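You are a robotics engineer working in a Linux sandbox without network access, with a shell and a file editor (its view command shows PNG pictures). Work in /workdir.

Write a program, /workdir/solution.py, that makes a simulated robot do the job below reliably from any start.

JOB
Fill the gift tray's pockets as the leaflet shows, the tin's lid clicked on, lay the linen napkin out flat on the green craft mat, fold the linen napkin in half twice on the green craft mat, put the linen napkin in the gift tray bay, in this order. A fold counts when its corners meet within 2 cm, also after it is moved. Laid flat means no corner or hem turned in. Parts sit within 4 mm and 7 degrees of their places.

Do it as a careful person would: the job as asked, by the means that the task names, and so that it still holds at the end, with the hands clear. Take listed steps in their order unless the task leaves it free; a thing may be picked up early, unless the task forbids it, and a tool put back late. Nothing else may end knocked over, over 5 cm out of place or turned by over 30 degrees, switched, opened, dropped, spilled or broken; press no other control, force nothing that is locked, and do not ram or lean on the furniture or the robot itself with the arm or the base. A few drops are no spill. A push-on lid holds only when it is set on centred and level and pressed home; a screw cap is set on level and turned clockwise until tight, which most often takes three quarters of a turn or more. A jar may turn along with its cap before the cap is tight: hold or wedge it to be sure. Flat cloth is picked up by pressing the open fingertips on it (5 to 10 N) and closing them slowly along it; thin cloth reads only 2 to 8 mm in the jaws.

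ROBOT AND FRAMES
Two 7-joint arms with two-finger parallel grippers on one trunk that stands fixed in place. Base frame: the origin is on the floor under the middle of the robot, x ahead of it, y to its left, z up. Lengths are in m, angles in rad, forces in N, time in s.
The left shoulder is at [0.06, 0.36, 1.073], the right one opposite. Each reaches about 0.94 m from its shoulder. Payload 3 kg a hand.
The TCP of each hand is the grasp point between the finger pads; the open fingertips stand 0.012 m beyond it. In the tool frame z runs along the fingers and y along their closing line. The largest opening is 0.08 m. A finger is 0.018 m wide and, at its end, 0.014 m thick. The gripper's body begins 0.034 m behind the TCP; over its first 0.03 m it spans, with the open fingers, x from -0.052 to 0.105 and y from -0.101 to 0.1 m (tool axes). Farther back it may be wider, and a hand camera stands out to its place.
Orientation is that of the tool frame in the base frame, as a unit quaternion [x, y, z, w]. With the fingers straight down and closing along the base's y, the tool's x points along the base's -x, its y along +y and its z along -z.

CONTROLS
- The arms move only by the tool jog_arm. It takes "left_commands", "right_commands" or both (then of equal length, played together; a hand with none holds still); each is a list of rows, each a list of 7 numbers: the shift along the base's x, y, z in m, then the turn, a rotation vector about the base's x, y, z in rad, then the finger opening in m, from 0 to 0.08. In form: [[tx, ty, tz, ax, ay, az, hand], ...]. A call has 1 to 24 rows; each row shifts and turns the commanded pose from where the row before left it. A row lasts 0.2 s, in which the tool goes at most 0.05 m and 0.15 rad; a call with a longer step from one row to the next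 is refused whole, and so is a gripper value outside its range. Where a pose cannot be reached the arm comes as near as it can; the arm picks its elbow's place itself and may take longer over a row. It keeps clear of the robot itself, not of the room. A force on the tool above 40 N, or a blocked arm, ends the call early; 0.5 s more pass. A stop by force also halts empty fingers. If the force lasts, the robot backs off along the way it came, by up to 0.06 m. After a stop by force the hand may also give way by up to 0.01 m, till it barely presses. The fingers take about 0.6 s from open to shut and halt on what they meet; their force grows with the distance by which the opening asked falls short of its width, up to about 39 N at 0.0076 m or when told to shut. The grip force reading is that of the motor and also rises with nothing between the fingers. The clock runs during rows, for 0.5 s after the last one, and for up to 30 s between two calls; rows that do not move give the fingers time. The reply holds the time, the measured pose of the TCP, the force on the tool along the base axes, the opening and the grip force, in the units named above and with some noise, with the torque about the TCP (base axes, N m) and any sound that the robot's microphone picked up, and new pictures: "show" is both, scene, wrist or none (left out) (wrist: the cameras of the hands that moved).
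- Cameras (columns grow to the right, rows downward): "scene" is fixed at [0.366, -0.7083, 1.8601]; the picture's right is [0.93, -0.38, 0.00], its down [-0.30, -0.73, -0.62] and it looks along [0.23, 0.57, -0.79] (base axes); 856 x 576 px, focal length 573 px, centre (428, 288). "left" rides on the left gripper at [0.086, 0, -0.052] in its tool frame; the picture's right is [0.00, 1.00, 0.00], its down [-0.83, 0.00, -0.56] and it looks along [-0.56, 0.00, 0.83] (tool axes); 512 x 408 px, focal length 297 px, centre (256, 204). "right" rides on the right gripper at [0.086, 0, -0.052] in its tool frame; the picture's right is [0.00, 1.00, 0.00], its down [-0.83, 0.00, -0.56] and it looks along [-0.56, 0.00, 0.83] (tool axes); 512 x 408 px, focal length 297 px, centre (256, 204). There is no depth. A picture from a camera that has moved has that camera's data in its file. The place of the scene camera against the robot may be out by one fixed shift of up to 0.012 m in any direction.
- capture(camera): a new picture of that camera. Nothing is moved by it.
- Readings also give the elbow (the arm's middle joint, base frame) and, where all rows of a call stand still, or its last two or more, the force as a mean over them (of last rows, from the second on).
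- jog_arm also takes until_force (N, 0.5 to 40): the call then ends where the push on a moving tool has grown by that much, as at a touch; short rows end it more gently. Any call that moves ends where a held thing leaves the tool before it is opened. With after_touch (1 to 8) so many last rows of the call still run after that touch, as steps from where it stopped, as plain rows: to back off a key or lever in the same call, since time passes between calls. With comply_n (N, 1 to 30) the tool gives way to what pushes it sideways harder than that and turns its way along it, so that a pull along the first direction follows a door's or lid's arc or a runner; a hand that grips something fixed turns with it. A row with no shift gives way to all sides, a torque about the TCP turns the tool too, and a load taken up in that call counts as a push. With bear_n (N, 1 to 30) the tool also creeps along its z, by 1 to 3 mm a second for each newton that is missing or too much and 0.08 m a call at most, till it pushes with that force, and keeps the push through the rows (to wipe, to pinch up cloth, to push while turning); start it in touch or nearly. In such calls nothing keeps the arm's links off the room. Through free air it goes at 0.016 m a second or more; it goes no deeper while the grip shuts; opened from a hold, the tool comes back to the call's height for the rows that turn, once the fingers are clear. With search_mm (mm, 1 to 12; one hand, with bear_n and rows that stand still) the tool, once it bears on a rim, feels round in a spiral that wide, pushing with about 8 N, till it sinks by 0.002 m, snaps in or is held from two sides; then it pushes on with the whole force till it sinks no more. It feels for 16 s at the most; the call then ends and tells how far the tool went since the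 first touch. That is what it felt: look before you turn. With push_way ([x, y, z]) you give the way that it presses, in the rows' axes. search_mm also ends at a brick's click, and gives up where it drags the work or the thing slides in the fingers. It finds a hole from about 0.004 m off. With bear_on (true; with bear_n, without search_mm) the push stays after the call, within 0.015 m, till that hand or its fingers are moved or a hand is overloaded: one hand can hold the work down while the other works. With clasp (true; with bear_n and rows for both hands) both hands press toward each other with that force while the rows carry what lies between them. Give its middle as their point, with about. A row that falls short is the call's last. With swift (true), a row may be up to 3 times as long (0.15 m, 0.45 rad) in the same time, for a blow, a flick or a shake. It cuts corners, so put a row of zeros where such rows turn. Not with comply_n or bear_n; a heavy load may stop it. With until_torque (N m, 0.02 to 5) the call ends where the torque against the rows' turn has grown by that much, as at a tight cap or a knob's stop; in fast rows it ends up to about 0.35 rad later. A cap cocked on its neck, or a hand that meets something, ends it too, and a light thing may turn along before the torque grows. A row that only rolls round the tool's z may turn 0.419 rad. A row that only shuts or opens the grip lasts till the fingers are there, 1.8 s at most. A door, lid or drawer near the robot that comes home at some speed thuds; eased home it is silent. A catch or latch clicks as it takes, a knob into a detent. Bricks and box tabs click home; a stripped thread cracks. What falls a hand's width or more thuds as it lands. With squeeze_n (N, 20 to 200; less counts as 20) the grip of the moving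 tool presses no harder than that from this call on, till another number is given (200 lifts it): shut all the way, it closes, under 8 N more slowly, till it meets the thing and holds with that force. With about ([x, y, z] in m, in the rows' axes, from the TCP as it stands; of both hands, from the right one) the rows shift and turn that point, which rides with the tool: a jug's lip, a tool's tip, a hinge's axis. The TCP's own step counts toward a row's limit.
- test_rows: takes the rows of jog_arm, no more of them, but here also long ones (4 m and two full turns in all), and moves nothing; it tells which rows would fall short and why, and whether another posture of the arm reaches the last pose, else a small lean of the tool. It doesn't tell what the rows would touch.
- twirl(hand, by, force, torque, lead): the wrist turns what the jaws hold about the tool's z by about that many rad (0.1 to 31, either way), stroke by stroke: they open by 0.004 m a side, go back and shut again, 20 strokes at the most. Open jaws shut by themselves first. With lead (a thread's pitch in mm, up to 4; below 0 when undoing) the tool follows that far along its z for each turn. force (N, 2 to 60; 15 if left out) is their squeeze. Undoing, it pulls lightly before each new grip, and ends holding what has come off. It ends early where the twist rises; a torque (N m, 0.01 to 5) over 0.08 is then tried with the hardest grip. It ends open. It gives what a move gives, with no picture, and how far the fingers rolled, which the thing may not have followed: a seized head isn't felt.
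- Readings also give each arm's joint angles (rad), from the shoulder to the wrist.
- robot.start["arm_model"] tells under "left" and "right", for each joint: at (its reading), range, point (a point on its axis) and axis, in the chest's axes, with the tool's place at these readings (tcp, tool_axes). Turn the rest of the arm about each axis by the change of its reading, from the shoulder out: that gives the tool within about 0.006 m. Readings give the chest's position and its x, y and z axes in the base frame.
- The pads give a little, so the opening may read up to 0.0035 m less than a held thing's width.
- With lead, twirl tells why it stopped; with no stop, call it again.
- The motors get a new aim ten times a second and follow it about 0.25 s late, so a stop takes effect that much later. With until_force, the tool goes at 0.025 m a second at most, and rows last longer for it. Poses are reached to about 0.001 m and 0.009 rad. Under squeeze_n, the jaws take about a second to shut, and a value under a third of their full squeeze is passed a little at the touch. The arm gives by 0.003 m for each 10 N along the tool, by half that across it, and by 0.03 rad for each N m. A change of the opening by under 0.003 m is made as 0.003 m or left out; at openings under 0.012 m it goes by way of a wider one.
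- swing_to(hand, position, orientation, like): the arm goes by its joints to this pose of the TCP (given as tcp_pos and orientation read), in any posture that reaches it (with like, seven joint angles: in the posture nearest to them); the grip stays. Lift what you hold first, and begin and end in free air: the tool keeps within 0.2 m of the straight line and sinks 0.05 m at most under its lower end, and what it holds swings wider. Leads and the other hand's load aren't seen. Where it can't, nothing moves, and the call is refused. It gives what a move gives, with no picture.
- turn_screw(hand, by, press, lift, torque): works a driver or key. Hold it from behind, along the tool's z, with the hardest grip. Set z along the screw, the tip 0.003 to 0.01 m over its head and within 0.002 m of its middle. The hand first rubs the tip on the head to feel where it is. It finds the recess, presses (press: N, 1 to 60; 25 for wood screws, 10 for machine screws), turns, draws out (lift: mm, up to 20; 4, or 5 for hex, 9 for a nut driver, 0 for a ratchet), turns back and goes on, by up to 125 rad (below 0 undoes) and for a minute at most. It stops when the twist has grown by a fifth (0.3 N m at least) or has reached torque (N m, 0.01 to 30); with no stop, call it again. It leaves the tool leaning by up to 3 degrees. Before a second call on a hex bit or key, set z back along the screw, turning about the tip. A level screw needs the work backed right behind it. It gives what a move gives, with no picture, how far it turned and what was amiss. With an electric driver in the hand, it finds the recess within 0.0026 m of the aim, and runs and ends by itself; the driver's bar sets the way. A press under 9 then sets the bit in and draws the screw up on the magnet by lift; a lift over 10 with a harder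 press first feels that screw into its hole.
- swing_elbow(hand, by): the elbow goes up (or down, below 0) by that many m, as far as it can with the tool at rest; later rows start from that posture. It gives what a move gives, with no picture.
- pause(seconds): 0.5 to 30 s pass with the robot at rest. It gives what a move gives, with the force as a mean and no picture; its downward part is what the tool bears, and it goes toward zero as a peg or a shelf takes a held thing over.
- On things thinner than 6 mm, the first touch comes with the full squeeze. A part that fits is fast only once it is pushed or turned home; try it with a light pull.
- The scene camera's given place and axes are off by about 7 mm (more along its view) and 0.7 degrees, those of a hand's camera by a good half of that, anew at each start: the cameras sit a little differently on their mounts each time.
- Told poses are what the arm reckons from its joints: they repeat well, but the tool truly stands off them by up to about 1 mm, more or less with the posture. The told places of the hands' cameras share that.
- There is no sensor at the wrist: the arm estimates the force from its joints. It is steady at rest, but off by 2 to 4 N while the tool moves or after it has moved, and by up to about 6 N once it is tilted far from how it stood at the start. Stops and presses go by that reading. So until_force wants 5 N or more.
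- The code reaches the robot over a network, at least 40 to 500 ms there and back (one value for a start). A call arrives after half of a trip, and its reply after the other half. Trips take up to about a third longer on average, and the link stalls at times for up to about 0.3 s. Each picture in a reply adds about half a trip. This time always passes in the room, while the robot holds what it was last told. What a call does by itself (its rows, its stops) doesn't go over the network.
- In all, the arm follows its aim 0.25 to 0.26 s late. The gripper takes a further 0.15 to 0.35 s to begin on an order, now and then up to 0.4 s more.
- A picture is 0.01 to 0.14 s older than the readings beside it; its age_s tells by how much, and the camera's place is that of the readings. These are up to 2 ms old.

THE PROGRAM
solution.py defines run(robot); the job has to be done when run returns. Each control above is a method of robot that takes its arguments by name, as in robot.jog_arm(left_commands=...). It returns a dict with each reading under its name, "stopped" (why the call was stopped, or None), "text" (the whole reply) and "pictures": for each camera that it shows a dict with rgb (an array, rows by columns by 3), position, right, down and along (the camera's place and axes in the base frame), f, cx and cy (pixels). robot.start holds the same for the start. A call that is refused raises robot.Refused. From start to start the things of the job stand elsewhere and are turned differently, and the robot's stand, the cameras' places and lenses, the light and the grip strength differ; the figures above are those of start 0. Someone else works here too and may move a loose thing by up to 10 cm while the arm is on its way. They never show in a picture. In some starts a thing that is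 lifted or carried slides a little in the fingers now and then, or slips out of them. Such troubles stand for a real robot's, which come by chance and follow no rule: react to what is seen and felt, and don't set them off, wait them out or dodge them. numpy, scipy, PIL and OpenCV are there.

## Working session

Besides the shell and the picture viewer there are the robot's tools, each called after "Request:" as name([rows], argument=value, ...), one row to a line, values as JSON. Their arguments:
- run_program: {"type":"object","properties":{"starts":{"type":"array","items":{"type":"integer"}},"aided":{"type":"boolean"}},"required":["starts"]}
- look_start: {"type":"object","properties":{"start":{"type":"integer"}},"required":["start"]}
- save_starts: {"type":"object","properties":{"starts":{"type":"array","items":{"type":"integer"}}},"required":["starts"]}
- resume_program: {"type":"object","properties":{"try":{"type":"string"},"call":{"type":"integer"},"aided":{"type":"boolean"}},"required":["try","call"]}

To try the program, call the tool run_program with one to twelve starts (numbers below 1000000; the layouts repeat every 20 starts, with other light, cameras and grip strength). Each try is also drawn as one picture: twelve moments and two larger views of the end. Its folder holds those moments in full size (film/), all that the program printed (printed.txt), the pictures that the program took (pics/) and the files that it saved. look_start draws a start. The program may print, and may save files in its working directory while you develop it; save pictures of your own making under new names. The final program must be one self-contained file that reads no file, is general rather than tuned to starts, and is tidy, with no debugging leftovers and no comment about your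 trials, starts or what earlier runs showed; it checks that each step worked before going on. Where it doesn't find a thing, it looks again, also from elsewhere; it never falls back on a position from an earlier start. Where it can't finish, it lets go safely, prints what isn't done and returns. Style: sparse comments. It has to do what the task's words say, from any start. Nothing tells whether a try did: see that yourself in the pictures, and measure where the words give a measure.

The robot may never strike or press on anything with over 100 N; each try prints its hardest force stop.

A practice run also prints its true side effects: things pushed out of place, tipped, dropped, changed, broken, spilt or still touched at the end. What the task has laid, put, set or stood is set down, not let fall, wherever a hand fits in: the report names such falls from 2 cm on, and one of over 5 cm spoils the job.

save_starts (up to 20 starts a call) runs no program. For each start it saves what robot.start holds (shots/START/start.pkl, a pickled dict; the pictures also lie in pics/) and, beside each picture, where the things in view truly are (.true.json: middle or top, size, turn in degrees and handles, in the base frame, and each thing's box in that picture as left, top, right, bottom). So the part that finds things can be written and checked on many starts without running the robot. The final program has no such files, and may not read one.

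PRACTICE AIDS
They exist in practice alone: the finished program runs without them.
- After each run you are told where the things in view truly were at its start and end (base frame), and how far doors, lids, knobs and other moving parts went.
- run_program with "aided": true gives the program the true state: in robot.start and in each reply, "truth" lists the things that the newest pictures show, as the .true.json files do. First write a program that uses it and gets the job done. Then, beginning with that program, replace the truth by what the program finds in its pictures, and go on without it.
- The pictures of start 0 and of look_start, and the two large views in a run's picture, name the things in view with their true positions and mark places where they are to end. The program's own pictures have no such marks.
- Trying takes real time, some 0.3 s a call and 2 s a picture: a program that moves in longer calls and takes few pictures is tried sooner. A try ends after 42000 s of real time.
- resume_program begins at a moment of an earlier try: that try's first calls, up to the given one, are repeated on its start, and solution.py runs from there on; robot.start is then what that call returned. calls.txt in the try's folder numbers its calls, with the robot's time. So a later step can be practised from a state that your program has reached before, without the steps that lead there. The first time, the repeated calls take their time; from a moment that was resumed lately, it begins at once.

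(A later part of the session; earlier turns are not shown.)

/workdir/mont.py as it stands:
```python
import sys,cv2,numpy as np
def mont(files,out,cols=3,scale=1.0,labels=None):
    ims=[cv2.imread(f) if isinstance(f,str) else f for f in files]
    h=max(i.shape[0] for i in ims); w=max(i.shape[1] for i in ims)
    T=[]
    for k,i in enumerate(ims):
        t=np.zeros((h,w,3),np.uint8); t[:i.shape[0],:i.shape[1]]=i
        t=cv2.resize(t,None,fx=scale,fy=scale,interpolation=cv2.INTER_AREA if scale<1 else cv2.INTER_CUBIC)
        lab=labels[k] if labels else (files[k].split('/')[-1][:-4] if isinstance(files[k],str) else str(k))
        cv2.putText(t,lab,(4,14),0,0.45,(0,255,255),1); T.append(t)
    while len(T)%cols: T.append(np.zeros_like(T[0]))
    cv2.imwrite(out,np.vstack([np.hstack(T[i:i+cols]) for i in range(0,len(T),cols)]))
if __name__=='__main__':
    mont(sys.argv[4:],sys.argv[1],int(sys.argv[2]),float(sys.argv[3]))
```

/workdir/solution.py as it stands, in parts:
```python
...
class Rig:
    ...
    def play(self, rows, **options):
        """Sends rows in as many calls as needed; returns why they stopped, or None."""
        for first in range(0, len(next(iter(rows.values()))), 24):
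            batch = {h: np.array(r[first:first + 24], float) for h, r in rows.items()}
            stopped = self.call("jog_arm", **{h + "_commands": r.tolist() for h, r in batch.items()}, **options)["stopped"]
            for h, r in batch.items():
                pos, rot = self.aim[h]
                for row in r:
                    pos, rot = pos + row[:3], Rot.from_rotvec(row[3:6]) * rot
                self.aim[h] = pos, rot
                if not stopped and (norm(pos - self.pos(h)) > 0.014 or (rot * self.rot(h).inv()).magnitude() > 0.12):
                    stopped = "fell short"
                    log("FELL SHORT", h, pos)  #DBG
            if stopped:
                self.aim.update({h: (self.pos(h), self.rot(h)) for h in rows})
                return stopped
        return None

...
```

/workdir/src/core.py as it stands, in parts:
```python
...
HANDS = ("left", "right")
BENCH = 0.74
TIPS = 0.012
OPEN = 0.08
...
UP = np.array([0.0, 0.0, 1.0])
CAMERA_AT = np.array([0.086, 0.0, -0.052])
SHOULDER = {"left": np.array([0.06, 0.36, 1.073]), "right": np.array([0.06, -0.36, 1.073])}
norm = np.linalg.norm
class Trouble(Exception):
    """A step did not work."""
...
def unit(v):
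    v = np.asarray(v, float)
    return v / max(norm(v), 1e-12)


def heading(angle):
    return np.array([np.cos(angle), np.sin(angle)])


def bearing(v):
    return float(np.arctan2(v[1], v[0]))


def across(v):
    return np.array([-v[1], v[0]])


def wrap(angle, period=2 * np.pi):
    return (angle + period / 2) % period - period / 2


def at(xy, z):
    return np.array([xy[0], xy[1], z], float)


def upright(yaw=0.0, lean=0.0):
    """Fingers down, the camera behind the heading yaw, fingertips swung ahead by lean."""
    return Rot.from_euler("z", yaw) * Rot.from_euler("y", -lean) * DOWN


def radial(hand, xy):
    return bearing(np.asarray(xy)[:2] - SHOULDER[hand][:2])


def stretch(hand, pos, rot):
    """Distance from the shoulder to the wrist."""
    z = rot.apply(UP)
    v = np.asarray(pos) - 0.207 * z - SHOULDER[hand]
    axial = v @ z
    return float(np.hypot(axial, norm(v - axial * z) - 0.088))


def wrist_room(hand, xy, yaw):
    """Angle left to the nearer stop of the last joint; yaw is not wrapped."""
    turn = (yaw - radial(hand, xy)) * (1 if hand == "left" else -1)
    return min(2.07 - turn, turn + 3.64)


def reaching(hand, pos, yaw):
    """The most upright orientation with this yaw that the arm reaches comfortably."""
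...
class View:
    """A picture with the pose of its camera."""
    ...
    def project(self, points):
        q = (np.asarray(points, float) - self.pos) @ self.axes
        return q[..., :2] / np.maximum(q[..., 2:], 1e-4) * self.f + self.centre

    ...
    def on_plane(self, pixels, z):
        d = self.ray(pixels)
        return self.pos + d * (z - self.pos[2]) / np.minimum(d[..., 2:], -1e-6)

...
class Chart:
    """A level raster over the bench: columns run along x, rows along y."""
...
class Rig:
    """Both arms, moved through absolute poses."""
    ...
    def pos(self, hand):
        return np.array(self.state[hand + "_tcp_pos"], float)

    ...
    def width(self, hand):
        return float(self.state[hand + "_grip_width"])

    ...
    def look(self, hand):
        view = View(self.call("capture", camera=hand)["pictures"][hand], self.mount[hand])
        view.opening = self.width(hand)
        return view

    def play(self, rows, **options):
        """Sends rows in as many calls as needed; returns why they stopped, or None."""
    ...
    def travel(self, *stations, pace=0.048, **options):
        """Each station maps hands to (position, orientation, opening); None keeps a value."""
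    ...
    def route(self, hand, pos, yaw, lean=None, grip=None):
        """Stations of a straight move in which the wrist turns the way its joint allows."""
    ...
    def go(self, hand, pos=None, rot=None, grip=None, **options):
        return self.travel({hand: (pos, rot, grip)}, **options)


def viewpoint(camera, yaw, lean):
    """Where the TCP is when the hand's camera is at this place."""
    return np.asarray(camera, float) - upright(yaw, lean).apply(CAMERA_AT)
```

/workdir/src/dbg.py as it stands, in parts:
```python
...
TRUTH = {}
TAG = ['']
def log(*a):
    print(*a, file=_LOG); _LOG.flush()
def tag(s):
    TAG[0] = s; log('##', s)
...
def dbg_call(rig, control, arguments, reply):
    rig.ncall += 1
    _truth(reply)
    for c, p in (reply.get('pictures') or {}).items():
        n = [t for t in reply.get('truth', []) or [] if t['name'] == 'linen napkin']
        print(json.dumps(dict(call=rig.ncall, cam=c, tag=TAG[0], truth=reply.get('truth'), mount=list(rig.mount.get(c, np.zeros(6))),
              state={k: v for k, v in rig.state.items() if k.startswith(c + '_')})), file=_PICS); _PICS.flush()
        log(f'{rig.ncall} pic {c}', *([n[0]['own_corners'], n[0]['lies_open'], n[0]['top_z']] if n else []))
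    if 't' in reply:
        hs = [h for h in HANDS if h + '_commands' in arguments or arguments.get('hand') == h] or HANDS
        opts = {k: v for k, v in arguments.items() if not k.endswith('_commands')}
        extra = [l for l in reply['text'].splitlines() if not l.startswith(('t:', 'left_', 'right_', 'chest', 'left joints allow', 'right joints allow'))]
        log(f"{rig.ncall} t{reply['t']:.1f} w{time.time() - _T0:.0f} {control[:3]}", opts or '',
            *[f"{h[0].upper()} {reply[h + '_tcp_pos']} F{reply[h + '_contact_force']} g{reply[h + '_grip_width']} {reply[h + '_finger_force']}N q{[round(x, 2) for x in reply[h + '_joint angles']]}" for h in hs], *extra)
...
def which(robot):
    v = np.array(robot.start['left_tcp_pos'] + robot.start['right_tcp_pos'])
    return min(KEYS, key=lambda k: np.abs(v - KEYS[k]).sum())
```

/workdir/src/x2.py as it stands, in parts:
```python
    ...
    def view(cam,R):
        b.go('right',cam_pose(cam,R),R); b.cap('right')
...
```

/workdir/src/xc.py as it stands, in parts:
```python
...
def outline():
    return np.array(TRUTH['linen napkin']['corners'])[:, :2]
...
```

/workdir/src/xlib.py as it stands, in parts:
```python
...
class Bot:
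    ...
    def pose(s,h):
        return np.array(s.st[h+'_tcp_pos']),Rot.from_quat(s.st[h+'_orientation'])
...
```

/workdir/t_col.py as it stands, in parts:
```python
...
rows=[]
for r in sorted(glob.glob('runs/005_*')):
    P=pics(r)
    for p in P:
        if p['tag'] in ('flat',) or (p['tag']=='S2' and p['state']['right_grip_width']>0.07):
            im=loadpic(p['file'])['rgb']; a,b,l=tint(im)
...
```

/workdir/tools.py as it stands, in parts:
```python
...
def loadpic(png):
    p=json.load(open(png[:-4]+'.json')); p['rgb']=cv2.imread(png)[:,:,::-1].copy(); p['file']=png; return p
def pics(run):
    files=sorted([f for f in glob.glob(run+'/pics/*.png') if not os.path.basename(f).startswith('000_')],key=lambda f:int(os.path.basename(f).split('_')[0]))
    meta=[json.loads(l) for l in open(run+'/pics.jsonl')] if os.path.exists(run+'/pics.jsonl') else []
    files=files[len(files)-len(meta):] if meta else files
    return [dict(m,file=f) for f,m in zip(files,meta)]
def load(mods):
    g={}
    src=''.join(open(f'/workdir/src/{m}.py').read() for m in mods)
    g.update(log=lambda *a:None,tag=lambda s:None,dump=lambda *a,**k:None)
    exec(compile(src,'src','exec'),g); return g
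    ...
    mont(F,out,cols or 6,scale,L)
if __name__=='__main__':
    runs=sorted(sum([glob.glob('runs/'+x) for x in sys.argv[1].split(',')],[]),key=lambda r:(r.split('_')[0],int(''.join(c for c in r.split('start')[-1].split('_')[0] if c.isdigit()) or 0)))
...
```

View /workdir/v/a.png

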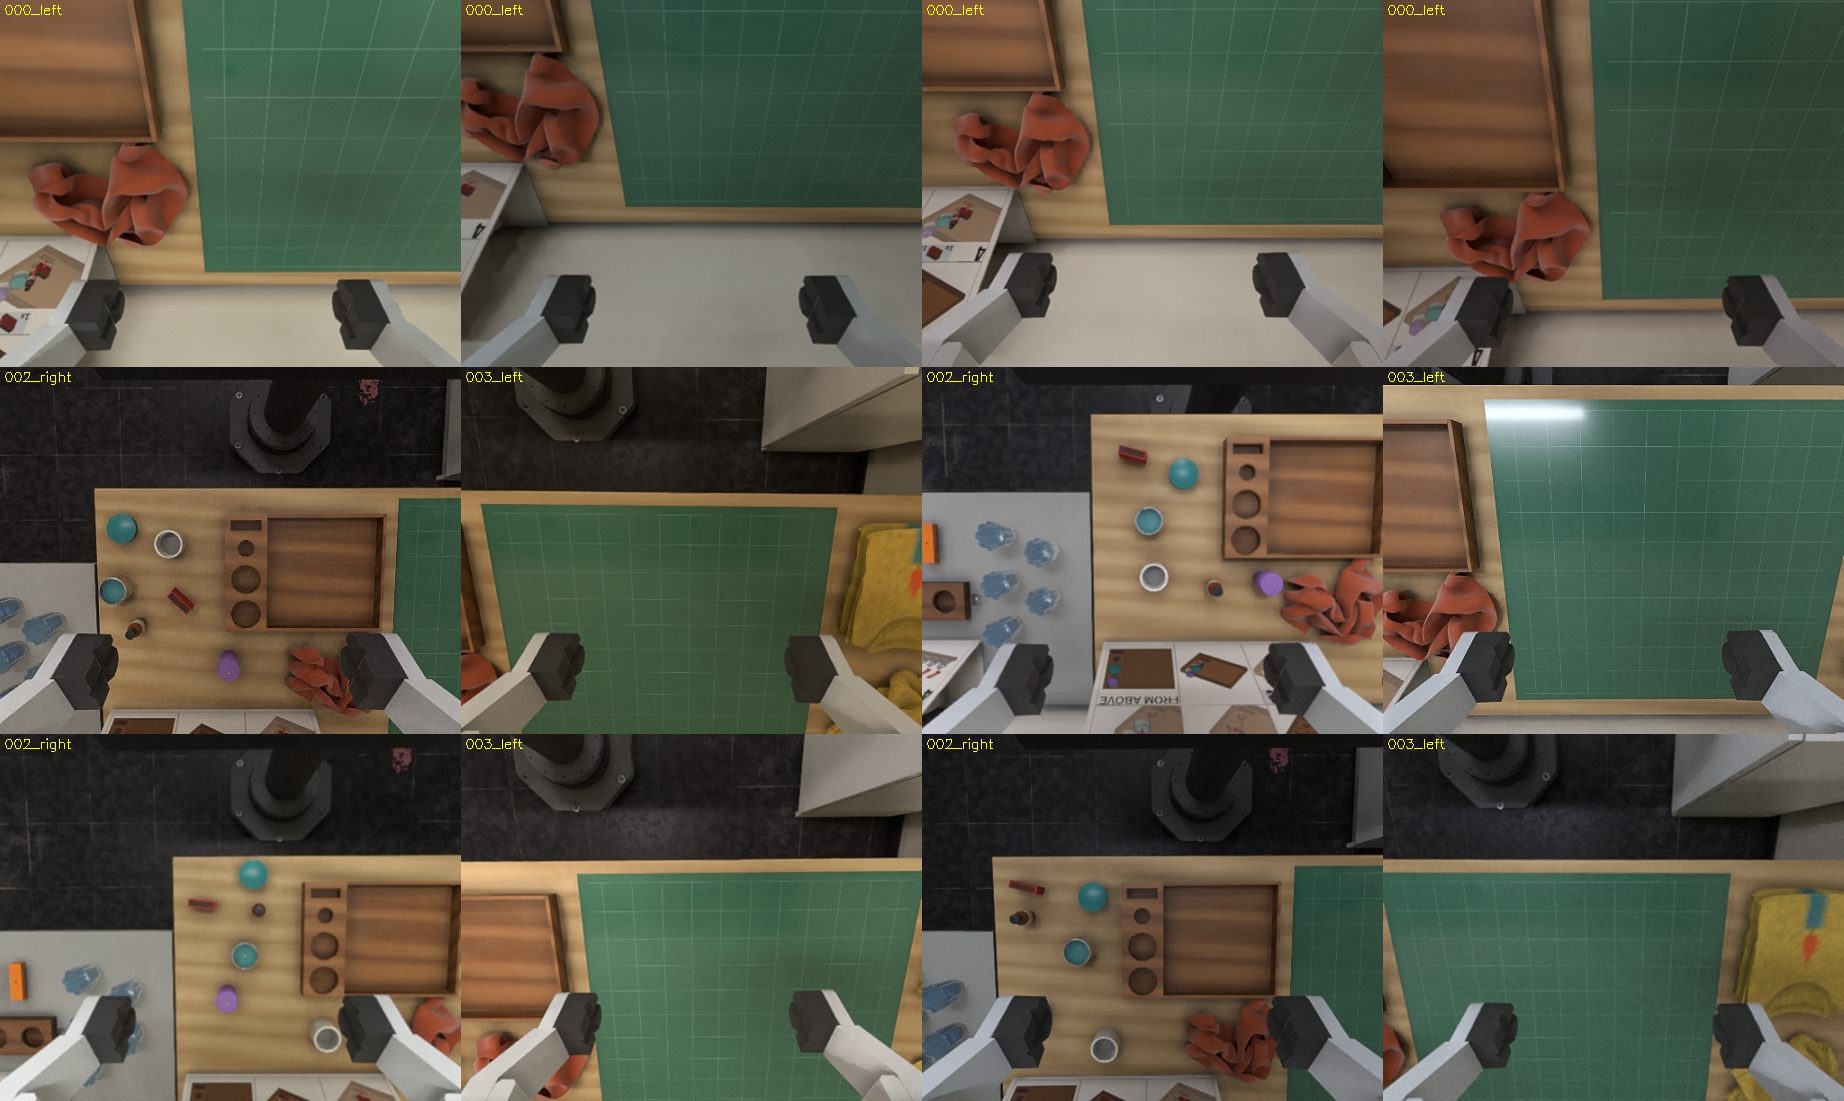

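```bash
cd /workdir; cat > src/see_cloth.py <<'E'


# ---------------------------------------------------------------- seeing the mat and the napkin

MAT = 0.742
SIDE = 0.335


def redness(rgb):
    light = np.log(cv2.GaussianBlur(rgb.astype(np.float32), (0, 0), 0.8) + 4)
    return light[..., 0] - light[..., 1]


def grown(mask, by):
    return cv2.dilate(mask.astype(np.uint8), cv2.getStructuringElement(cv2.MORPH_ELLIPSE, (2 * by + 1,) * 2)) > 0


def biggest(mask, weight=None):
    labels, count = ndimage.label(mask)
    if not count:
        return mask
    return labels == 1 + np.argmax(ndimage.sum(mask if weight is None else weight, labels, range(1, count + 1)))


def hidden(view):
    """Pixels behind the hand's own fingers or at the picture's border."""
    mask = np.ones(view.size[::-1], np.uint8)
    mask[3:-3, 3:-3] = 0
    axes = np.array([[0, 1, 0], [-0.829, 0, -0.559], [-0.559, 0, 0.829]])
    for side in (-1, 1):
        box = np.array([[x, side * (view.opening / 2 + y), z] for x in (-0.013, 0.013) for y, z in
                        ((-0.002, 0.014), (0.018, 0.014), (-0.002, -0.034), (0.036, -0.034))])
        q = (box - CAMERA_AT) @ axes.T
        pixels = q[:, :2] / q[:, 2:] * view.f + view.centre
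        cv2.fillConvexPoly(mask, cv2.convexHull(np.int32(pixels)), 1)
    return mask > 0


class Frame:
    """A level rectangle: local x points away from the robot, local y to its left."""

    def __init__(self, centre, yaw, half):
        self.centre, self.yaw, self.half = np.asarray(centre, float), yaw, np.asarray(half, float)
        self.axes = np.array([heading(yaw), across(heading(yaw))])

    def local(self, xy):
        return (np.asarray(xy, float)[..., :2] - self.centre) @ self.axes.T

    def world(self, xy):
        return self.centre + np.asarray(xy, float) @ self.axes

    def holds(self, xy, margin=0.0):
        return np.all(np.abs(self.local(xy)) <= self.half - margin, axis=-1)


def enclosing(points):
    """The smallest Frame round the points."""
    yaw = wrap(np.radians(cv2.minAreaRect(np.float32(points) * 1000)[2]), np.pi / 2)
    turned = Frame((0, 0), yaw, (0, 0))
    low, high = turned.local(points).min(0), turned.local(points).max(0)
    return Frame(turned.world((low + high) / 2), yaw, (high - low) / 2)


def green_area(views):
    chart = Chart((0.7, 0.3), np.array([0.55, 0.75]), 0.003)
    green = sum(chart.draw(v, np.float32((redness(v.rgb) < -0.17) & (v.rgb[..., 1] > 0.97 * v.rgb[..., 2])), MAT) for v in views)
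    green = biggest(ndimage.binary_opening(green > 0.5, iterations=2))
    return enclosing(chart.xy[green]) if green.sum() > 1000 else None


def napkin_pixels(view, mat):
    red = redness(view.rgb)
    sure = ndimage.binary_opening(red > 0.56, iterations=1)
    if sure.sum() < 150:
        return None
    level = np.median(red[biggest(sure)])
    sure = ndimage.binary_opening(red > level - 0.17, iterations=1)
    grid = np.stack(np.meshgrid(np.arange(view.size[0]), np.arange(view.size[1])), -1)
    over_mat = mat.holds(view.on_plane(grid, MAT), 0.012)
    mask = sure | (over_mat & (red > level - 0.55)) | (grown(sure, 2) & (red > level - 0.28))
    return ndimage.binary_fill_holes(biggest(mask, sure))


class Corner:
    """A tip of an outline with the directions and straight lengths of its two edges."""

    def __init__(self, tip, edges, lengths, blunt):
        self.tip, self.edges, self.lengths, self.blunt = tip, edges, lengths, blunt
        self.angle = np.degrees(np.arccos(np.clip(edges[0] @ edges[1], -1, 1)))
        self.inward = unit(edges[0] + edges[1])
        self.doubt = (abs(self.angle - 90) / 14) ** 2 + (blunt / 0.006) ** 2 + (0.03 / min(lengths)) ** 2

    def edge_toward(self, xy):
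        return int(self.edges[1] @ (xy - self.tip) > self.edges[0] @ (xy - self.tip))


class Outline:
    """The napkin's outline on a level plane, in steps of 2 mm."""
    STEP = 0.002

    def __init__(self, view, mask, z):
        contour = max(cv2.findContours(cv2.resize(mask.astype(np.uint8), None, fx=2, fy=2, interpolation=cv2.INTER_NEAREST),
                                       cv2.RETR_EXTERNAL, cv2.CHAIN_APPROX_NONE)[0], key=len)[:, 0]
        cut = grown(hidden(view), 2)[contour[:, 1] // 2, contour[:, 0] // 2]
        pixels = ndimage.gaussian_filter1d((contour - 0.5) / 2, 2.0, axis=0, mode="wrap")
        points = view.on_plane(pixels, z)[:, :2]
        away = norm(points - view.pos[:2], axis=1)
        points = view.pos[:2] + (points - view.pos[:2]) * np.minimum(1, 0.9 / away)[:, None]
        path = np.r_[0, np.cumsum(norm(np.diff(points, axis=0), axis=1))]
        marks = np.arange(0, path[-1], self.STEP)
        self.points = np.stack([np.interp(marks, path, points[:, i]) for i in (0, 1)], 1)
        self.seen = np.interp(marks, path, 1.0 * (cut | (away > 0.9))) < 0.01
        moments = cv2.moments(np.float32(self.points * 1000))
        self.area = moments["m00"] / 1e6
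        self.centre = np.array([moments["m10"], moments["m01"]]) / max(moments["m00"], 1) / 1000
        self.corners = self.find_corners()

    def covers(self, xy):
        """Distance inside the outline."""
        return cv2.pointPolygonTest(np.float32(self.points * 1000), tuple(float(c) * 1000 for c in xy[:2]), True) / 1000

    def edge(self, start, way):
        """A line through the outline that leaves this index: point, direction, straight length."""
        run = (start + way * np.arange(3, min(190, len(self.points) // 2))) % len(self.points)
        points, n = self.points[run], 10
        for _ in range(4):
            middle = points[:min(n, 30)].mean(0)
            along = np.linalg.svd(points[:min(n, 30)] - middle)[2][0]
            along = along * np.sign(along @ (middle - self.points[start]) or 1)
            off = np.abs((points - middle) @ across(along)) > 0.002 + 0.06 * self.STEP * np.arange(len(run))
            n = max(int(np.argmax(np.r_[off | ~self.seen[run], True])), 4)
        return middle, along, (n + 3) * self.STEP

    def find_corners(self):
        p, corners = self.points, []
        if len(p) < 60:
            return corners
        back, ahead = np.roll(p, 9, 0) - p, np.roll(p, -9, 0) - p
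        turn = np.sign(np.sum(p[:, 0] * np.roll(p[:, 1], -1) - p[:, 1] * np.roll(p[:, 0], -1)))
        angle = np.arctan2(turn * (ahead[:, 0] * back[:, 1] - ahead[:, 1] * back[:, 0]), np.sum(back * ahead, 1)) % (2 * np.pi)
        clear = ndimage.minimum_filter1d(self.seen, 9, mode="wrap")
        for i in np.flatnonzero((angle == ndimage.minimum_filter1d(angle, 15, mode="wrap")) & (angle < 2.4) & clear):
            (p0, e0, l0), (p1, e1, l1) = self.edge(i, -1), self.edge(i, 1)
            if abs(e0 @ e1) < 0.95:
                tip = p0 + e0 * np.linalg.solve(np.array([e0, -e1]).T, p1 - p0)[0]
                blunt = norm(p - tip, axis=1).min()
                corners.append(Corner(tip if blunt < 0.008 else p[i], (e0, e1), (l0, l1), blunt))
        return corners
E
cat > t_out.py <<'E'
from tools import *
g=load(['core','see_cloth']); globals().update(g)
def draw(p,o,v,mask):
    im=cv2.resize(v.rgb[:,:,::-1].copy(),None,fx=1,fy=1)
    if o is None: return im
    P=lambda q:tuple(np.int32(np.round(v.project(at(q,MAT+0.002)))))
    for q,s in zip(o.points,o.seen): cv2.circle(im,P(q),0,(255,255,0) if s else (0,0,255),-1)
    for c in o.corners:
        col=(0,255,0) if c.doubt<2.5 else (0,200,255)
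        for e,l in zip(c.edges,c.lengths): cv2.line(im,P(c.tip),P(c.tip+e*l),col,1)
        cv2.putText(im,'%d %.1f'%(c.angle,c.doubt),P(c.tip-c.inward*0.01),0,0.5,(255,255,255),1)
    for t in p['truth'] or []:
        if 'napkin' in t['name']:
            for q in t['own_corners']: cv2.circle(im,tuple(np.int32(v.project(q))),3,(255,0,255),1)
    return im
if __name__=='__main__':
    ims=[]
    for r in sorted(glob.glob('runs/005_*')):
        M=None
        for p in pics(r):
            for t in p['truth']:
                if 'mat' in t['name'] and 'top' in t: M=Frame(t['top'][:2],0,(0.265,0.29))
            if (p['tag']=='S2' and p['state']['right_grip_width']>0.07) or (p['tag']=='S4' and p['state']['left_grip_width']>0.07):
                v=View(loadpic(p['file'])); v.opening=p['state'][p['cam']+'_grip_width']
                mask=napkin_pixels(v,M); o=Outline(v,mask,MAT+0.002) if mask is not None else None
                im=draw(p,o,v,mask); h=hidden(v); im[h]=im[h]//2+60
                ims.append(cv2.resize(im,None,fx=.64,fy=.64,interpolation=cv2.INTER_AREA))
    cv2.imwrite('v/a.png',np.vstack([np.hstack(ims[i:i+6]) for i in (0,6,12,18)]))
E
python3 t_out.py
```

```text
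(no output)
```

View /workdir/v/a.png

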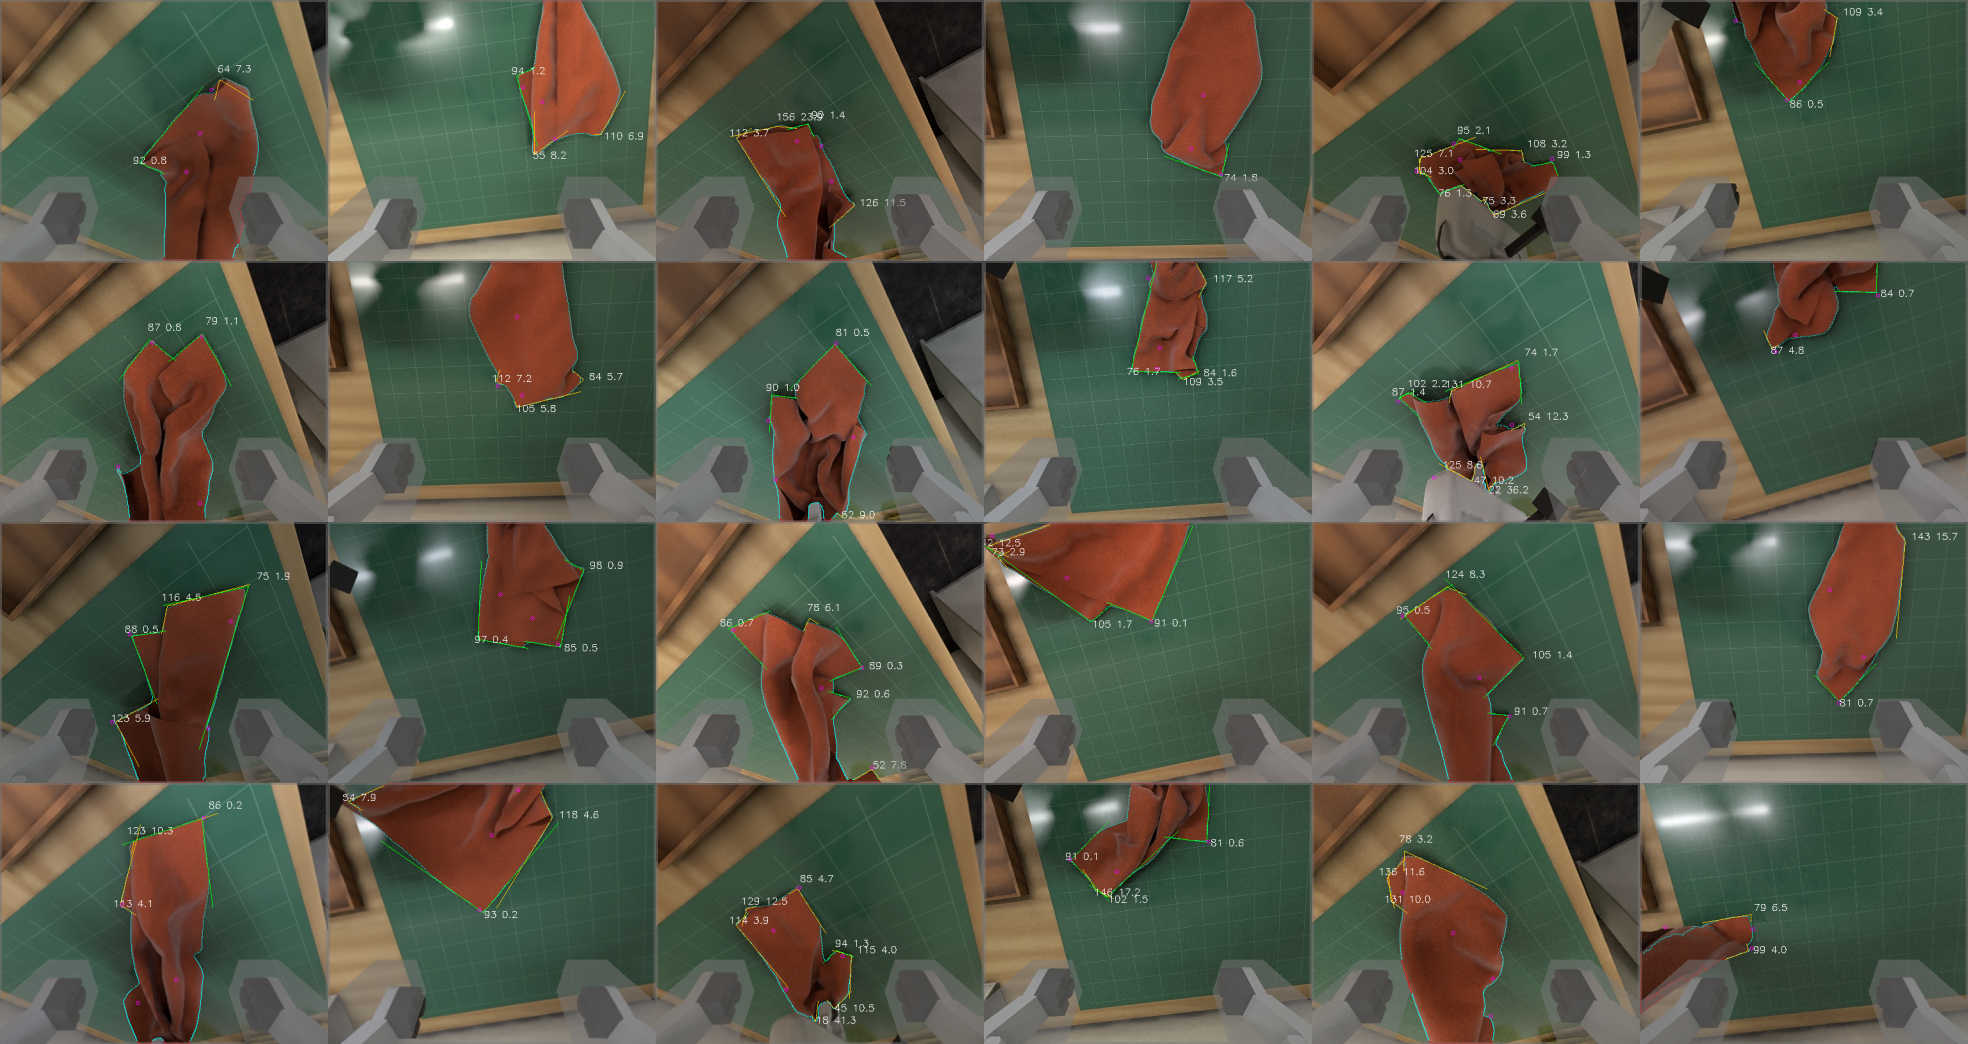

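```bash
cd /workdir; cat > src/cloth.py <<'E'


# ---------------------------------------------------------------- handling the napkin

TOUCH = MAT + TIPS
BITE = 0.04
HELD_EDGE = SIDE - 2 * BITE


def stance(hand, xy, yaw, floor=MAT):
    """The pose that sets both fingertips down at xy, or None where it is out of reach."""
    for lean in sorted(np.radians(np.arange(-30, 23, 2)), key=abs):
        ahead = TIPS * np.sin(lean) - 0.007 * np.clip(lean / 0.1, -1, 1)
        pos = at(xy - ahead * heading(yaw), floor + TIPS * np.cos(lean) + 0.007 * abs(np.sin(lean)))
        if 0.26 < stretch(hand, pos, upright(yaw, lean)) < 0.70:
            return pos, upright(yaw, lean), lean
    return None


def easy_yaw(hand, xy, yaw, period=np.pi):
    turns = [yaw + k * period for k in range(-4, 5)]
    return min(turns, key=lambda y: abs(y - radial(hand, xy)) + 10 * (wrist_room(hand, xy, y) < 0.3))


def in_reach(hand, pos):
    return stretch(hand, pos, reaching(hand, pos, 0.0)) <= 0.692


class Pinch:
    """Where and how a hand pinches; slide is the way it goes while it shuts."""

    def __init__(self, hand, xy, yaw, opening=BITE, slide=(0, 0), floor=MAT):
        self.hand, self.xy, self.yaw, self.opening, self.floor = hand, np.asarray(xy, float), yaw, opening, floor
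        self.slide = np.asarray(slide, float)
        self.pose = stance(hand, self.xy, yaw, floor)


def corner_pinch(hand, corner, edge, yaw=None, along=0.0):
    """Closes along one edge of a corner, with that edge between the fingertips."""
    e = corner.edges[edge]
    inward = across(e) * np.sign(across(e) @ corner.inward)
    xy = corner.tip + e * (BITE / 2 + 0.004 + along) + inward * 0.009
    yaw = easy_yaw(hand, xy, bearing(inward)) if yaw is None else yaw + wrap(bearing(inward) - yaw, np.pi)
    return Pinch(hand, xy, yaw, slide=e * 0.4 * BITE)


class Napkin:
    """The work on the napkin."""

    def __init__(self, rig):
        self.rig, self.mat, self.near, self.right = rig, None, 0.0, 0.0

    def spot(self, x, y):
        """A place given from the near right corner of the napkin's place on the mat."""
        return self.mat.world([self.near + x, self.right + y])

    # ------------------------------------------------------------ looking

    def view_from(self, xy, height, hand="left"):
        rig, xy, lean = self.rig, np.asarray(xy, float), np.radians(-20)
        yaw = float(np.clip(radial(hand, xy), -0.3, 0.3)) if hand == "left" else radial(hand, xy)
        pos = viewpoint(at(xy - heading(yaw) * height * 0.15, MAT + height), yaw, lean)
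        while stretch(hand, pos, upright(yaw, lean)) > 0.68:
            pos, lean = pos - at(heading(radial(hand, pos)) * 0.015, 0), lean + 0.03
        rig.travel(*rig.route(hand, pos, yaw, lean, OPEN))
        return rig.look(hand)

    def find_mat(self, views):
        mat = green_area(views)
        for _ in range(3):
            views = views + [self.view_from(np.array([0.6, 0.4]) if mat is None else mat.centre, 0.56)]
            found = green_area(views[-1:])
            mat = found if found is not None and found.half.min() > 0.24 else green_area(views)
            if mat is found and mat is not None:
                self.mat = mat
                self.right = 0.012 - mat.half[1]
                self.near = 0.015 - mat.half[0]
                while min(norm(self.spot(0, y) - SHOULDER["left"][:2]) for y in (0.28, 0.38)) < 0.31:
                    self.near += 0.005
                log("mat", mat.centre, mat.yaw, mat.half, "origin", self.spot(0, 0))  #DBG
                return views[-1]
        raise Trouble("the mat was not found")

    def outline(self, view, z=MAT + 0.002):
        mask = napkin_pixels(view, self.mat)
        shape = None if mask is None else Outline(view, mask, z)
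        if shape is not None:  #DBG
            log("outline", round(shape.area / SIDE ** 2, 3), [(c.tip.round(3).tolist(), int(c.angle), np.round(c.lengths, 2).tolist(), round(float(c.doubt), 1)) for c in shape.corners if c.doubt < 5])  #DBG
        return shape

    def survey(self, xy, height=0.44):
        for guess, above in ((xy, height), (self.mat.centre, 0.56), (self.mat.world([0.05, -0.4]), 0.5)):
            shape = self.outline(self.view_from(guess, above))
            if shape is not None and (shape.seen.mean() < 0.98 or norm(shape.centre - guess) > 0.12):
                shape = self.outline(self.view_from(shape.centre, height + 0.03))
            if shape is not None and shape.area > 0.004:
                return shape
        raise Trouble("the napkin was not found")

    # ------------------------------------------------------------ moves

    def move(self, *stations, **options):
        stopped = self.rig.travel(*stations, **options)
        if stopped:
            raise Trouble(f"a move ended early: {stopped}")

    def park(self):
        rig = self.rig
        pos = rig.pos("right")
        rig.travel({"right": (at(pos, max(pos[2], 0.86)),)}, *rig.route("right", [0.40, self.spot(0, -0.36)[1] - 0.03, 0.98], 0.3, 0.0))

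    def set_down(self, poses):
        """Lowers fingertips on to cloth; many layers may stop them early."""
        rig = self.rig
        self.move({h: (pose[0] + UP * 0.012, pose[1]) for h, pose in poses.items()} | {"pace": 0.03})
        for _ in range(2):
            if not rig.travel({h: (pose[0],) for h, pose in poses.items()} | {"pace": 0.004}):
                break

    def pinch(self, *pinches, above=0.05):
        rig = self.rig
        if any(p.pose is None for p in pinches):
            raise Trouble("a corner is out of reach")
        for p in pinches:
            self.move(*rig.route(p.hand, p.pose[0] + UP * above, p.yaw, p.pose[2], p.opening))
        self.set_down({p.hand: p.pose for p in pinches})
        openings = [*np.arange(pinches[0].opening - 0.007, 0.012, -0.007), 0.0, 0.0]
        rig.play({p.hand: [[*(p.slide / len(openings)), 0, 0, 0, 0.02 * (-1) ** i, o] for i, o in enumerate(openings)] for p in pinches})
        rig.grip.update({p.hand: 0.0 for p in pinches})
        rig.travel({p.hand: (rig.pos(p.hand) + UP * 0.03,) for p in pinches} | {"pace": 0.015})
        self.check(*(p.hand for p in pinches))

    def check(self, *hands):
        for hand in hands:
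            if self.rig.width(hand) < 0.0012:
                raise Trouble(f"the {hand} hand holds no cloth")

    def drop(self, *hands):
        rig = self.rig
        rig.travel({h: (None, None, 0.04) for h in hands} | {"rows": 4}, {h: (rig.pos(h) + UP * 0.07,) for h in hands})

    def bar(self, right, z, angle, width, yaws):
        """Both hands on a level line; the left one stands across the heading angle from the right one."""
        station = {}
        for hand, xy, side in (("right", right, -1), ("left", right + width * across(heading(angle)), 1)):
            splay = Rot.from_rotvec(at(heading(angle), 0) * -side * np.clip((0.285 - width) / 0.38, 0, 0.5))
            station[hand] = (at(xy, z), splay * reaching(hand, at(xy, z), yaws[hand]))
        return station

    def swing(self, right, z, angle, width, yaws):
        """Stations from where both hands are to a bar."""
        rig = self.rig
        span = (rig.pos("left") - rig.pos("right"))[:2]
        angle0 = angle + wrap(bearing(span) - np.pi / 2 - angle)
        start = np.r_[rig.pos("right"), angle0, norm(span), rig.yaw("left"), rig.yaw("right")]
        end = np.r_[right, z, angle, width, yaws["left"], yaws["right"]]
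        n = max(3, int(np.abs(end - start).max() / 0.4))
        stations = []
        for t in np.arange(1, n + 1) / n:
            s = start + t * (end - start)
            s[2] = start[2] + np.sqrt(t) * (end[2] - start[2])
            stations.append(self.bar(s[:2], s[2], s[3], s[4], {"left": s[5], "right": s[6]}))
        return stations

    def draw(self, x0, x1, y, width, yaws, top, low):
        """Lifts the cloth with both hands, then draws it over the mat from x0 to x1."""
        way, stations = np.sign(x1 - x0), []
        for x, z in ((x0, top + 0.03), (x0 + way * 0.06, top - 0.05), ((x0 + x1) / 2, (top + low) / 2), (x1 - way * 0.035, low + 0.02), (x1, low)):
            shift = 0.0
            while not in_reach("right", at(self.spot(x, y - shift), TOUCH + z)) and shift < 0.3:
                shift += 0.01
            stations.append((self.spot(x, y - shift), TOUCH + z, self.mat.yaw, width, yaws))
        self.move(*self.swing(*stations[0]), {"rows": 2})
        self.check(*HANDS)
        if V.get("shake"):  #DBG
            self.shake(HANDS)  #DBG
        self.rig.look("right")  #DBG
        self.move(*(self.bar(*s) for s in stations[1:]), pace=0.035)
        self.check(*HANDS)

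    def shake(self, hands):
        rows = [[0, 0, dz, 0, 0, 0, 0] for dz in (-0.05, 0.05) * 3] + [[0] * 7] * 3
        self.rig.play({h: rows for h in hands}, swift=True)

    def spread(self, places, yaw, floor=MAT):
        """Sets both pinches down and opens them along the held edge."""
        poses = {h: stance(h, places[h], yaw, floor) for h in HANDS}
        if None in poses.values():
            raise Trouble("the napkin cannot be set down here")
        self.set_down(poses)
        out = {h: at(across(heading(yaw)), 0) * side * 0.018 for h, side in zip(HANDS, (1, -1))}
        self.rig.travel({h: (poses[h][0] + out[h], None, BITE + 0.008) for h in HANDS} | {"rows": 5})
        self.rig.travel({h: (poses[h][0] + out[h] + UP * 0.06,) for h in HANDS})

    # ------------------------------------------------------------ laying it out

    def trail(self):
        """The left hand draws the cloth over the mat; gives the outline of the end that trails."""
        rig, way = self.rig, heading(self.mat.yaw + np.radians(62))
        aim = self.spot(0.11, 0.11)
        yaw = easy_yaw("left", aim, rig.yaw("left"), 2 * np.pi)
        poses = [at(aim + way * d, TOUCH + z) for d, z in ((-0.15, 0.47), (0.32, 0.09), (0.37, 0.08))]
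        self.move({"left": (at(rig.pos("left"), TOUCH + 0.2),)}, *rig.route("left", poses[0], yaw), {"rows": 2})
        self.check("left")
        if V.get("shake"):  #DBG
            self.shake(["left"])  #DBG
        self.move(*({"left": (p, reaching("left", p, yaw))} for p in poses[1:]), pace=0.04)
        self.check("left")
        return aim, way

    def let_go(self, hand):
        rig = self.rig
        rig.go(hand, at(rig.pos(hand), TOUCH + 0.018), pace=0.03)
        self.drop(hand)

    def gather(self, shape):
        """From any heap to two neighbouring corners in the hands."""
        rig = self.rig
        tag("P")  #DBG
        edge = shape.points[np.argmax(self.mat.local(shape.points)[:, 1])]
        xy = edge + unit(shape.centre - edge) * V["inset"]
        self.pinch(Pinch("left", xy, easy_yaw("left", xy, self.mat.yaw), 0.06, floor=BENCH + 0.003), above=0.1)
        aim, way = self.trail()
        for again in (True, True, False):
            tag("A")  #DBG
            held = rig.pos("left")[:2]
            self.move(*rig.route("right", at(aim - way * 0.02, TOUCH + 0.15), radial("right", aim), 0.0, OPEN))
            shape = self.outline(rig.look("right"))
            if shape is None:
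                raise Trouble("the napkin's end was not seen")
            reach = norm(shape.points[shape.seen & (norm(shape.points - aim, axis=1) < 0.22)] - held, axis=1).max()
            tips = sorted((c for c in shape.corners if norm(c.tip - aim) < 0.22), key=lambda c: c.doubt + ((reach - norm(c.tip - held)) / 0.05) ** 2)
            log("reach", reach)  #DBG
            if tips and tips[0].doubt < 1.3 and norm(tips[0].tip - held) > max(V["long"] if again else 0, 0.29, reach - 0.06):
                break
            if not again:
                raise Trouble("no corner came free")
            tag("X")  #DBG
            self.park()
            self.let_go("left")
            far = np.argmax(np.where(shape.seen & (norm(shape.points - aim, axis=1) < 0.22), norm(shape.points - held, axis=1), 0))
            if tips and tips[0].doubt < 2.5:
                side = int(np.argmax(tips[0].lengths))
                grip = corner_pinch("left", tips[0], side, along=np.clip(tips[0].lengths[side] - 0.04, 0, 0.08))
            else:
                xy = shape.points[far] + unit(held - shape.points[far]) * 0.02
                grip = Pinch("left", xy, easy_yaw("left", xy, bearing(way)))
            self.pinch(grip)
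            self.trail()
        first = tips[0]
        span = norm(first.tip - held)
        options = [corner_pinch("right", first, e) for e in (0, 1)]
        grip = min((p for p in options if p.pose), key=lambda p: abs(p.yaw - radial("right", p.xy) + 0.5), default=options[0])
        self.pinch(grip)
        skew = wrap(bearing(first.inward) - grip.yaw)
        tag("S3")  #DBG
        yaws = {"left": easy_yaw("left", aim, rig.yaw("left"), 2 * np.pi), "right": easy_yaw("right", aim, self.mat.yaw + np.pi / 2 - skew, 2 * np.pi)}
        self.draw(0.37, 0.0, 0.03, span - 0.02, yaws, 0.32, 0.02)
        self.drop("left")
        tag("D")  #DBG
        held = rig.pos("right")[:2]
        shape = self.outline(self.view_from(self.spot(0.22, 0.24), 0.36))
        if shape is None:
            raise Trouble("the napkin was not seen")
        tips = [c for c in shape.corners if 0.24 < norm(c.tip - held) < 0.335 and self.mat.local(c.tip)[0] > self.near + 0.1]
        if not tips:
            raise Trouble("no second corner came free")
        second = min(tips, key=lambda c: c.doubt - self.mat.local(c.tip)[0] / 0.05)
        self.pinch(corner_pinch("left", second, second.edge_toward(held), bearing(second.tip - held) - np.pi / 2))
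        tag("S4")  #DBG
        yaws = {"left": self.mat.yaw, "right": easy_yaw("right", aim, self.mat.yaw + np.radians(V["twist"]) - skew, 2 * np.pi)}
        self.draw(-0.01, 0.36, 0.03, HELD_EDGE, yaws, 0.33, 0.015)
        self.drop(*HANDS)

    def take_near_edge(self, shape):
        pairs = []
        for a, b in itertools.permutations(shape.corners, 2):
            angle = wrap(bearing(b.tip - a.tip) - np.pi / 2 - self.mat.yaw)
            if abs(angle) < 0.8 and (shape.centre - a.tip) @ heading(angle + self.mat.yaw) > 0.03 and 0.25 < norm(b.tip - a.tip) < SIDE + 0.03:
                pairs.append((a.doubt + b.doubt + ((SIDE - norm(b.tip - a.tip)) / 0.03) ** 2, angle + self.mat.yaw, a, b))
        if not pairs:
            raise Trouble("no clean edge lies near")
        doubt, angle, a, b = min(pairs, key=lambda p: p[0])
        log("pair", doubt, a.tip, b.tip, norm(a.tip - b.tip))  #DBG
        self.pinch(corner_pinch("left", b, b.edge_toward(a.tip), angle), corner_pinch("right", a, a.edge_toward(b.tip), angle))

    def lay(self, shape):
        self.take_near_edge(shape)
        yaws = {h: self.mat.yaw for h in HANDS}
        self.draw(0.40, 0.009, BITE, HELD_EDGE, yaws, 0.33, 0.012)
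        self.spread({"right": self.spot(0.009, BITE), "left": self.spot(0.009, BITE + HELD_EDGE)}, self.mat.yaw)
E
cat > src/x7.py <<'E'
V = {}
VAR = {}
for i, k in enumerate([5, 12, 7, 6, 1, 2, 19, 9, 14, 4, 11, 0]):
    VAR[k] = dict(twist=[90, 135, 45][i % 3], shake=(i // 3) % 2, long=[0.29, 0.36][i // 6], inset=[0.03, 0.05][i % 2])
def status(name):
    n = TRUTH['linen napkin']; print(name, n['lies_open'], end='; ')
def run(robot):
    rig = Rig(robot); V.update(VAR[which(robot)]); log(V)
    nap = Napkin(rig)
    try:
        rig.travel(*rig.route('right', [0.40, -0.3, 1.0], 0.3, 0.0))
        view = nap.find_mat([View(robot.start['pictures']['left'])])
        log('true mat', TRUTH['green craft mat']['top'])
        shape = nap.survey(nap.mat.world([0.09, -0.41]), 0.4)
        nap.gather(shape); nap.park(); tag('o4')
        shape = nap.survey(nap.spot(0.18, 0.17)); status('rough')
        tag('S5'); nap.lay(shape); nap.park(); tag('o5')
        shape = nap.survey(nap.spot(0.17, 0.17)); status('fine')
    except Trouble as e: log('TROUBLE', e); print(TAG[0], str(e)[:60])
    except Exception: log(traceback.format_exc()); print(traceback.format_exc()[-300:])
E
cat src/core.py src/see_cloth.py src/cloth.py src/dbg.py src/x7.py > solution.py; python3 -m pyflakes solution.py 2>&1 | head; python3 - <<'E'
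import pickle
s=pickle.load(open('/workdir/shots/0/start.pkl','rb')); print(s.keys(), s['pictures'].keys())
E
```

```text
python3.13: No module named pyflakes
dict_keys(['stopped', 'text', 't', 'left_tcp_pos', 'left_orientation', 'left_contact_force', 'left_ft_torque', 'left_grip_width', 'left_finger_force', 'left_joint angles', 'left_elbow', 'right_tcp_pos', 'right_orientation', 'right_contact_force', 'right_ft_torque', 'right_grip_width', 'right_finger_force', 'right_joint angles', 'right_elbow', 'chest position', 'chest axes', 'pictures', 'arm_model']) dict_keys(['scene', 'right', 'left'])
```

```bash
cd /workdir; mkdir -p mockdir; cat > mock.py <<'E'
import sys,os,pickle,json,numpy as np,cv2
from scipy.spatial.transform import Rotation as Rot
class Mock:
    class Refused(Exception): pass
    def __init__(s,k,g):
        s.start=pickle.load(open(f'/workdir/shots/{k}/start.pkl','rb')); s.g=g
        T={}
        for c in('scene','left','right'):
            for t in json.load(open(f'/workdir/shots/{k}/pics/000_{c}.true.json'))['things']: T[t['name']]=t
        s.T=T; s.start['truth']=list(T.values()); s.M=np.array(T['green craft mat']['top'][:2])
        s.st={k:v for k,v in s.start.items() if k not in('pictures','arm_model')}; s.st['text']=''
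        s.yaw={h:0.0 for h in('left','right')}; s.shape=None
    def rep(s): return dict(s.st,pictures={},stopped=None)
    def jog_arm(s,**a):
        for h in('left','right'):
            rows=a.get(h+'_commands')
            if rows is None: continue
            assert 1<=len(rows)<=24
            for r in rows:
                m=3 if a.get('swift') else 1
                assert np.linalg.norm(r[:3])<=0.05*m+1e-9 and np.linalg.norm(r[3:6])<=0.15*m+1e-9 and 0<=r[6]<=0.08,r
                p=np.array(s.st[h+'_tcp_pos'])+r[:3]; R=Rot.from_rotvec(r[3:6])*Rot.from_quat(s.st[h+'_orientation'])
                s.st[h+'_tcp_pos']=p.tolist(); s.st[h+'_orientation']=R.as_quat().tolist(); s.st[h+'_grip_width']=max(r[6],0.002)
                y=R.apply([0,1,0]); s.yaw[h]+=s.g['wrap'](np.arctan2(y[1],y[0])-np.pi/2-s.yaw[h])
                q=list(s.st[h+'_joint angles']); q[6]=(s.yaw[h]-s.g['radial'](h,p))*(1 if h=='left' else -1); s.st[h+'_joint angles']=q
                d=s.g['stretch'](h,p,R)
                if not 0.24<d<0.705 or not -3.64<q[6]<2.07: print('  !',s.g['TAG'][0],h,p.round(3),round(d,3),round(q[6],2))
        W=[np.array(s.st[h+'_tcp_pos'])-0.19*Rot.from_quat(s.st[h+'_orientation']).apply([0,0,1]) for h in('left','right')]
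        if np.linalg.norm(W[0]-W[1])<0.248: print('  ! wrists',s.g['TAG'][0],np.linalg.norm(W[0]-W[1]))
        s.st['t']+=0.5+0.2*len(rows or a.get('left_commands')); return s.rep()
    def pause(s,**a): return s.rep()
    def capture(s,camera):
        R=Rot.from_quat(s.st[camera+'_orientation']); pos=np.array(s.st[camera+'_tcp_pos'])+R.apply([0.086,0,-0.052])
        p=dict(position=pos,right=R.apply([0,1,0]),down=R.apply([-0.829,0,-0.559]),along=R.apply([-0.559,0,0.829]),f=297.,cx=256,cy=204,rgb=np.zeros((408,512,3),np.uint8))
        v=s.g['View'](p); xy=v.on_plane(np.stack(np.meshgrid(np.arange(512),np.arange(408)),-1),0.743)[...,:2]
        im=p['rgb']; im[:]=(180,150,110); im[(np.abs(xy-s.M)<[0.265,0.29]).all(-1)]=(60,90,75)
        poly=s.shape(s); m=np.ones(xy.shape[:2],bool); c=poly.mean(0)
        for a,b in zip(poly,np.roll(poly,-1,0)):
            n=np.array([a[1]-b[1],b[0]-a[0]]); m&=((xy-a)@n)*((c-a)@n)>0
        im[m]=(140,68,48)
        return dict(s.rep(),pictures={camera:p})
def shape(s):
    t=s.g['TAG'][0]; nap=s.g['NAP'][0]; sq=np.array([[0,0],[1,0],[1,1],[0,1.]])
    if t=='': return s.M+[0.02,-0.5]+sq*0.15
    if t=='A':
        e0,e1=s.g['heading'](0.3),s.g['heading'](0.3+np.pi/2); return nap.spot(0.11,0.11)+sq@np.array([e0,e1])*0.15
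    if t=='D':
        e0,e1=s.g['heading'](0.6),s.g['heading'](0.6+np.pi/2); return nap.spot(0,0.03)+sq@np.array([e0,e1])*0.3
    if t.startswith('o6') or t.startswith('F2'): return nap.spot(0,0)+sq*[0.167,0.335]
    if t.startswith('o7') or t.startswith('T'): return nap.spot(0,0)+sq*0.167
    return nap.spot(0,0)+sq*0.335
if __name__=='__main__':
    src=open('/workdir/solution.py').read(); os.chdir('/workdir/mockdir')
    for k in map(int,sys.argv[1:]):
        g={}; exec(compile(src,'solution','exec'),g); g['NAP']=[]
        init=g['Napkin'].__init__
        def ini(self,*a,init=init,g=g): init(self,*a); g['NAP'].append(self)
        g['Napkin'].__init__=ini
        m=Mock(k,g); m.shape=shape; print('start',k); g['run'](m); print(' t',round(m.st['t']))
E
python3 mock.py 5 12 7 6 1 2 19 9 14 4 11 0 2>&1 | head -70
```

```text
start 5
rough 0.22; fine 0.22;  t 86
start 12
rough 0.22; fine 0.22;  t 87
start 7
rough 0.22; fine 0.22;  t 86
start 6
rough 0.22; fine 0.22;  t 95
start 1
rough 0.22; fine 0.22;  t 94
start 2
rough 0.22; fine 0.22;  t 94
start 19
rough 0.22; fine 0.22;  t 85
start 9
rough 0.22; fine 0.22;  t 86
start 14
rough 0.22; fine 0.22;  t 86
start 4
rough 0.22; fine 0.22;  t 94
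start 11
rough 0.22; fine 0.22;  t 96
start 0
  ! A right [0.551 0.272 0.755] 0.706 0.61
  ! A right [0.55  0.275 0.755] 0.707 0.59
  ! A right [0.55  0.275 0.765] 0.706 0.59
rough 0.22; fine 0.22;  t 98
```

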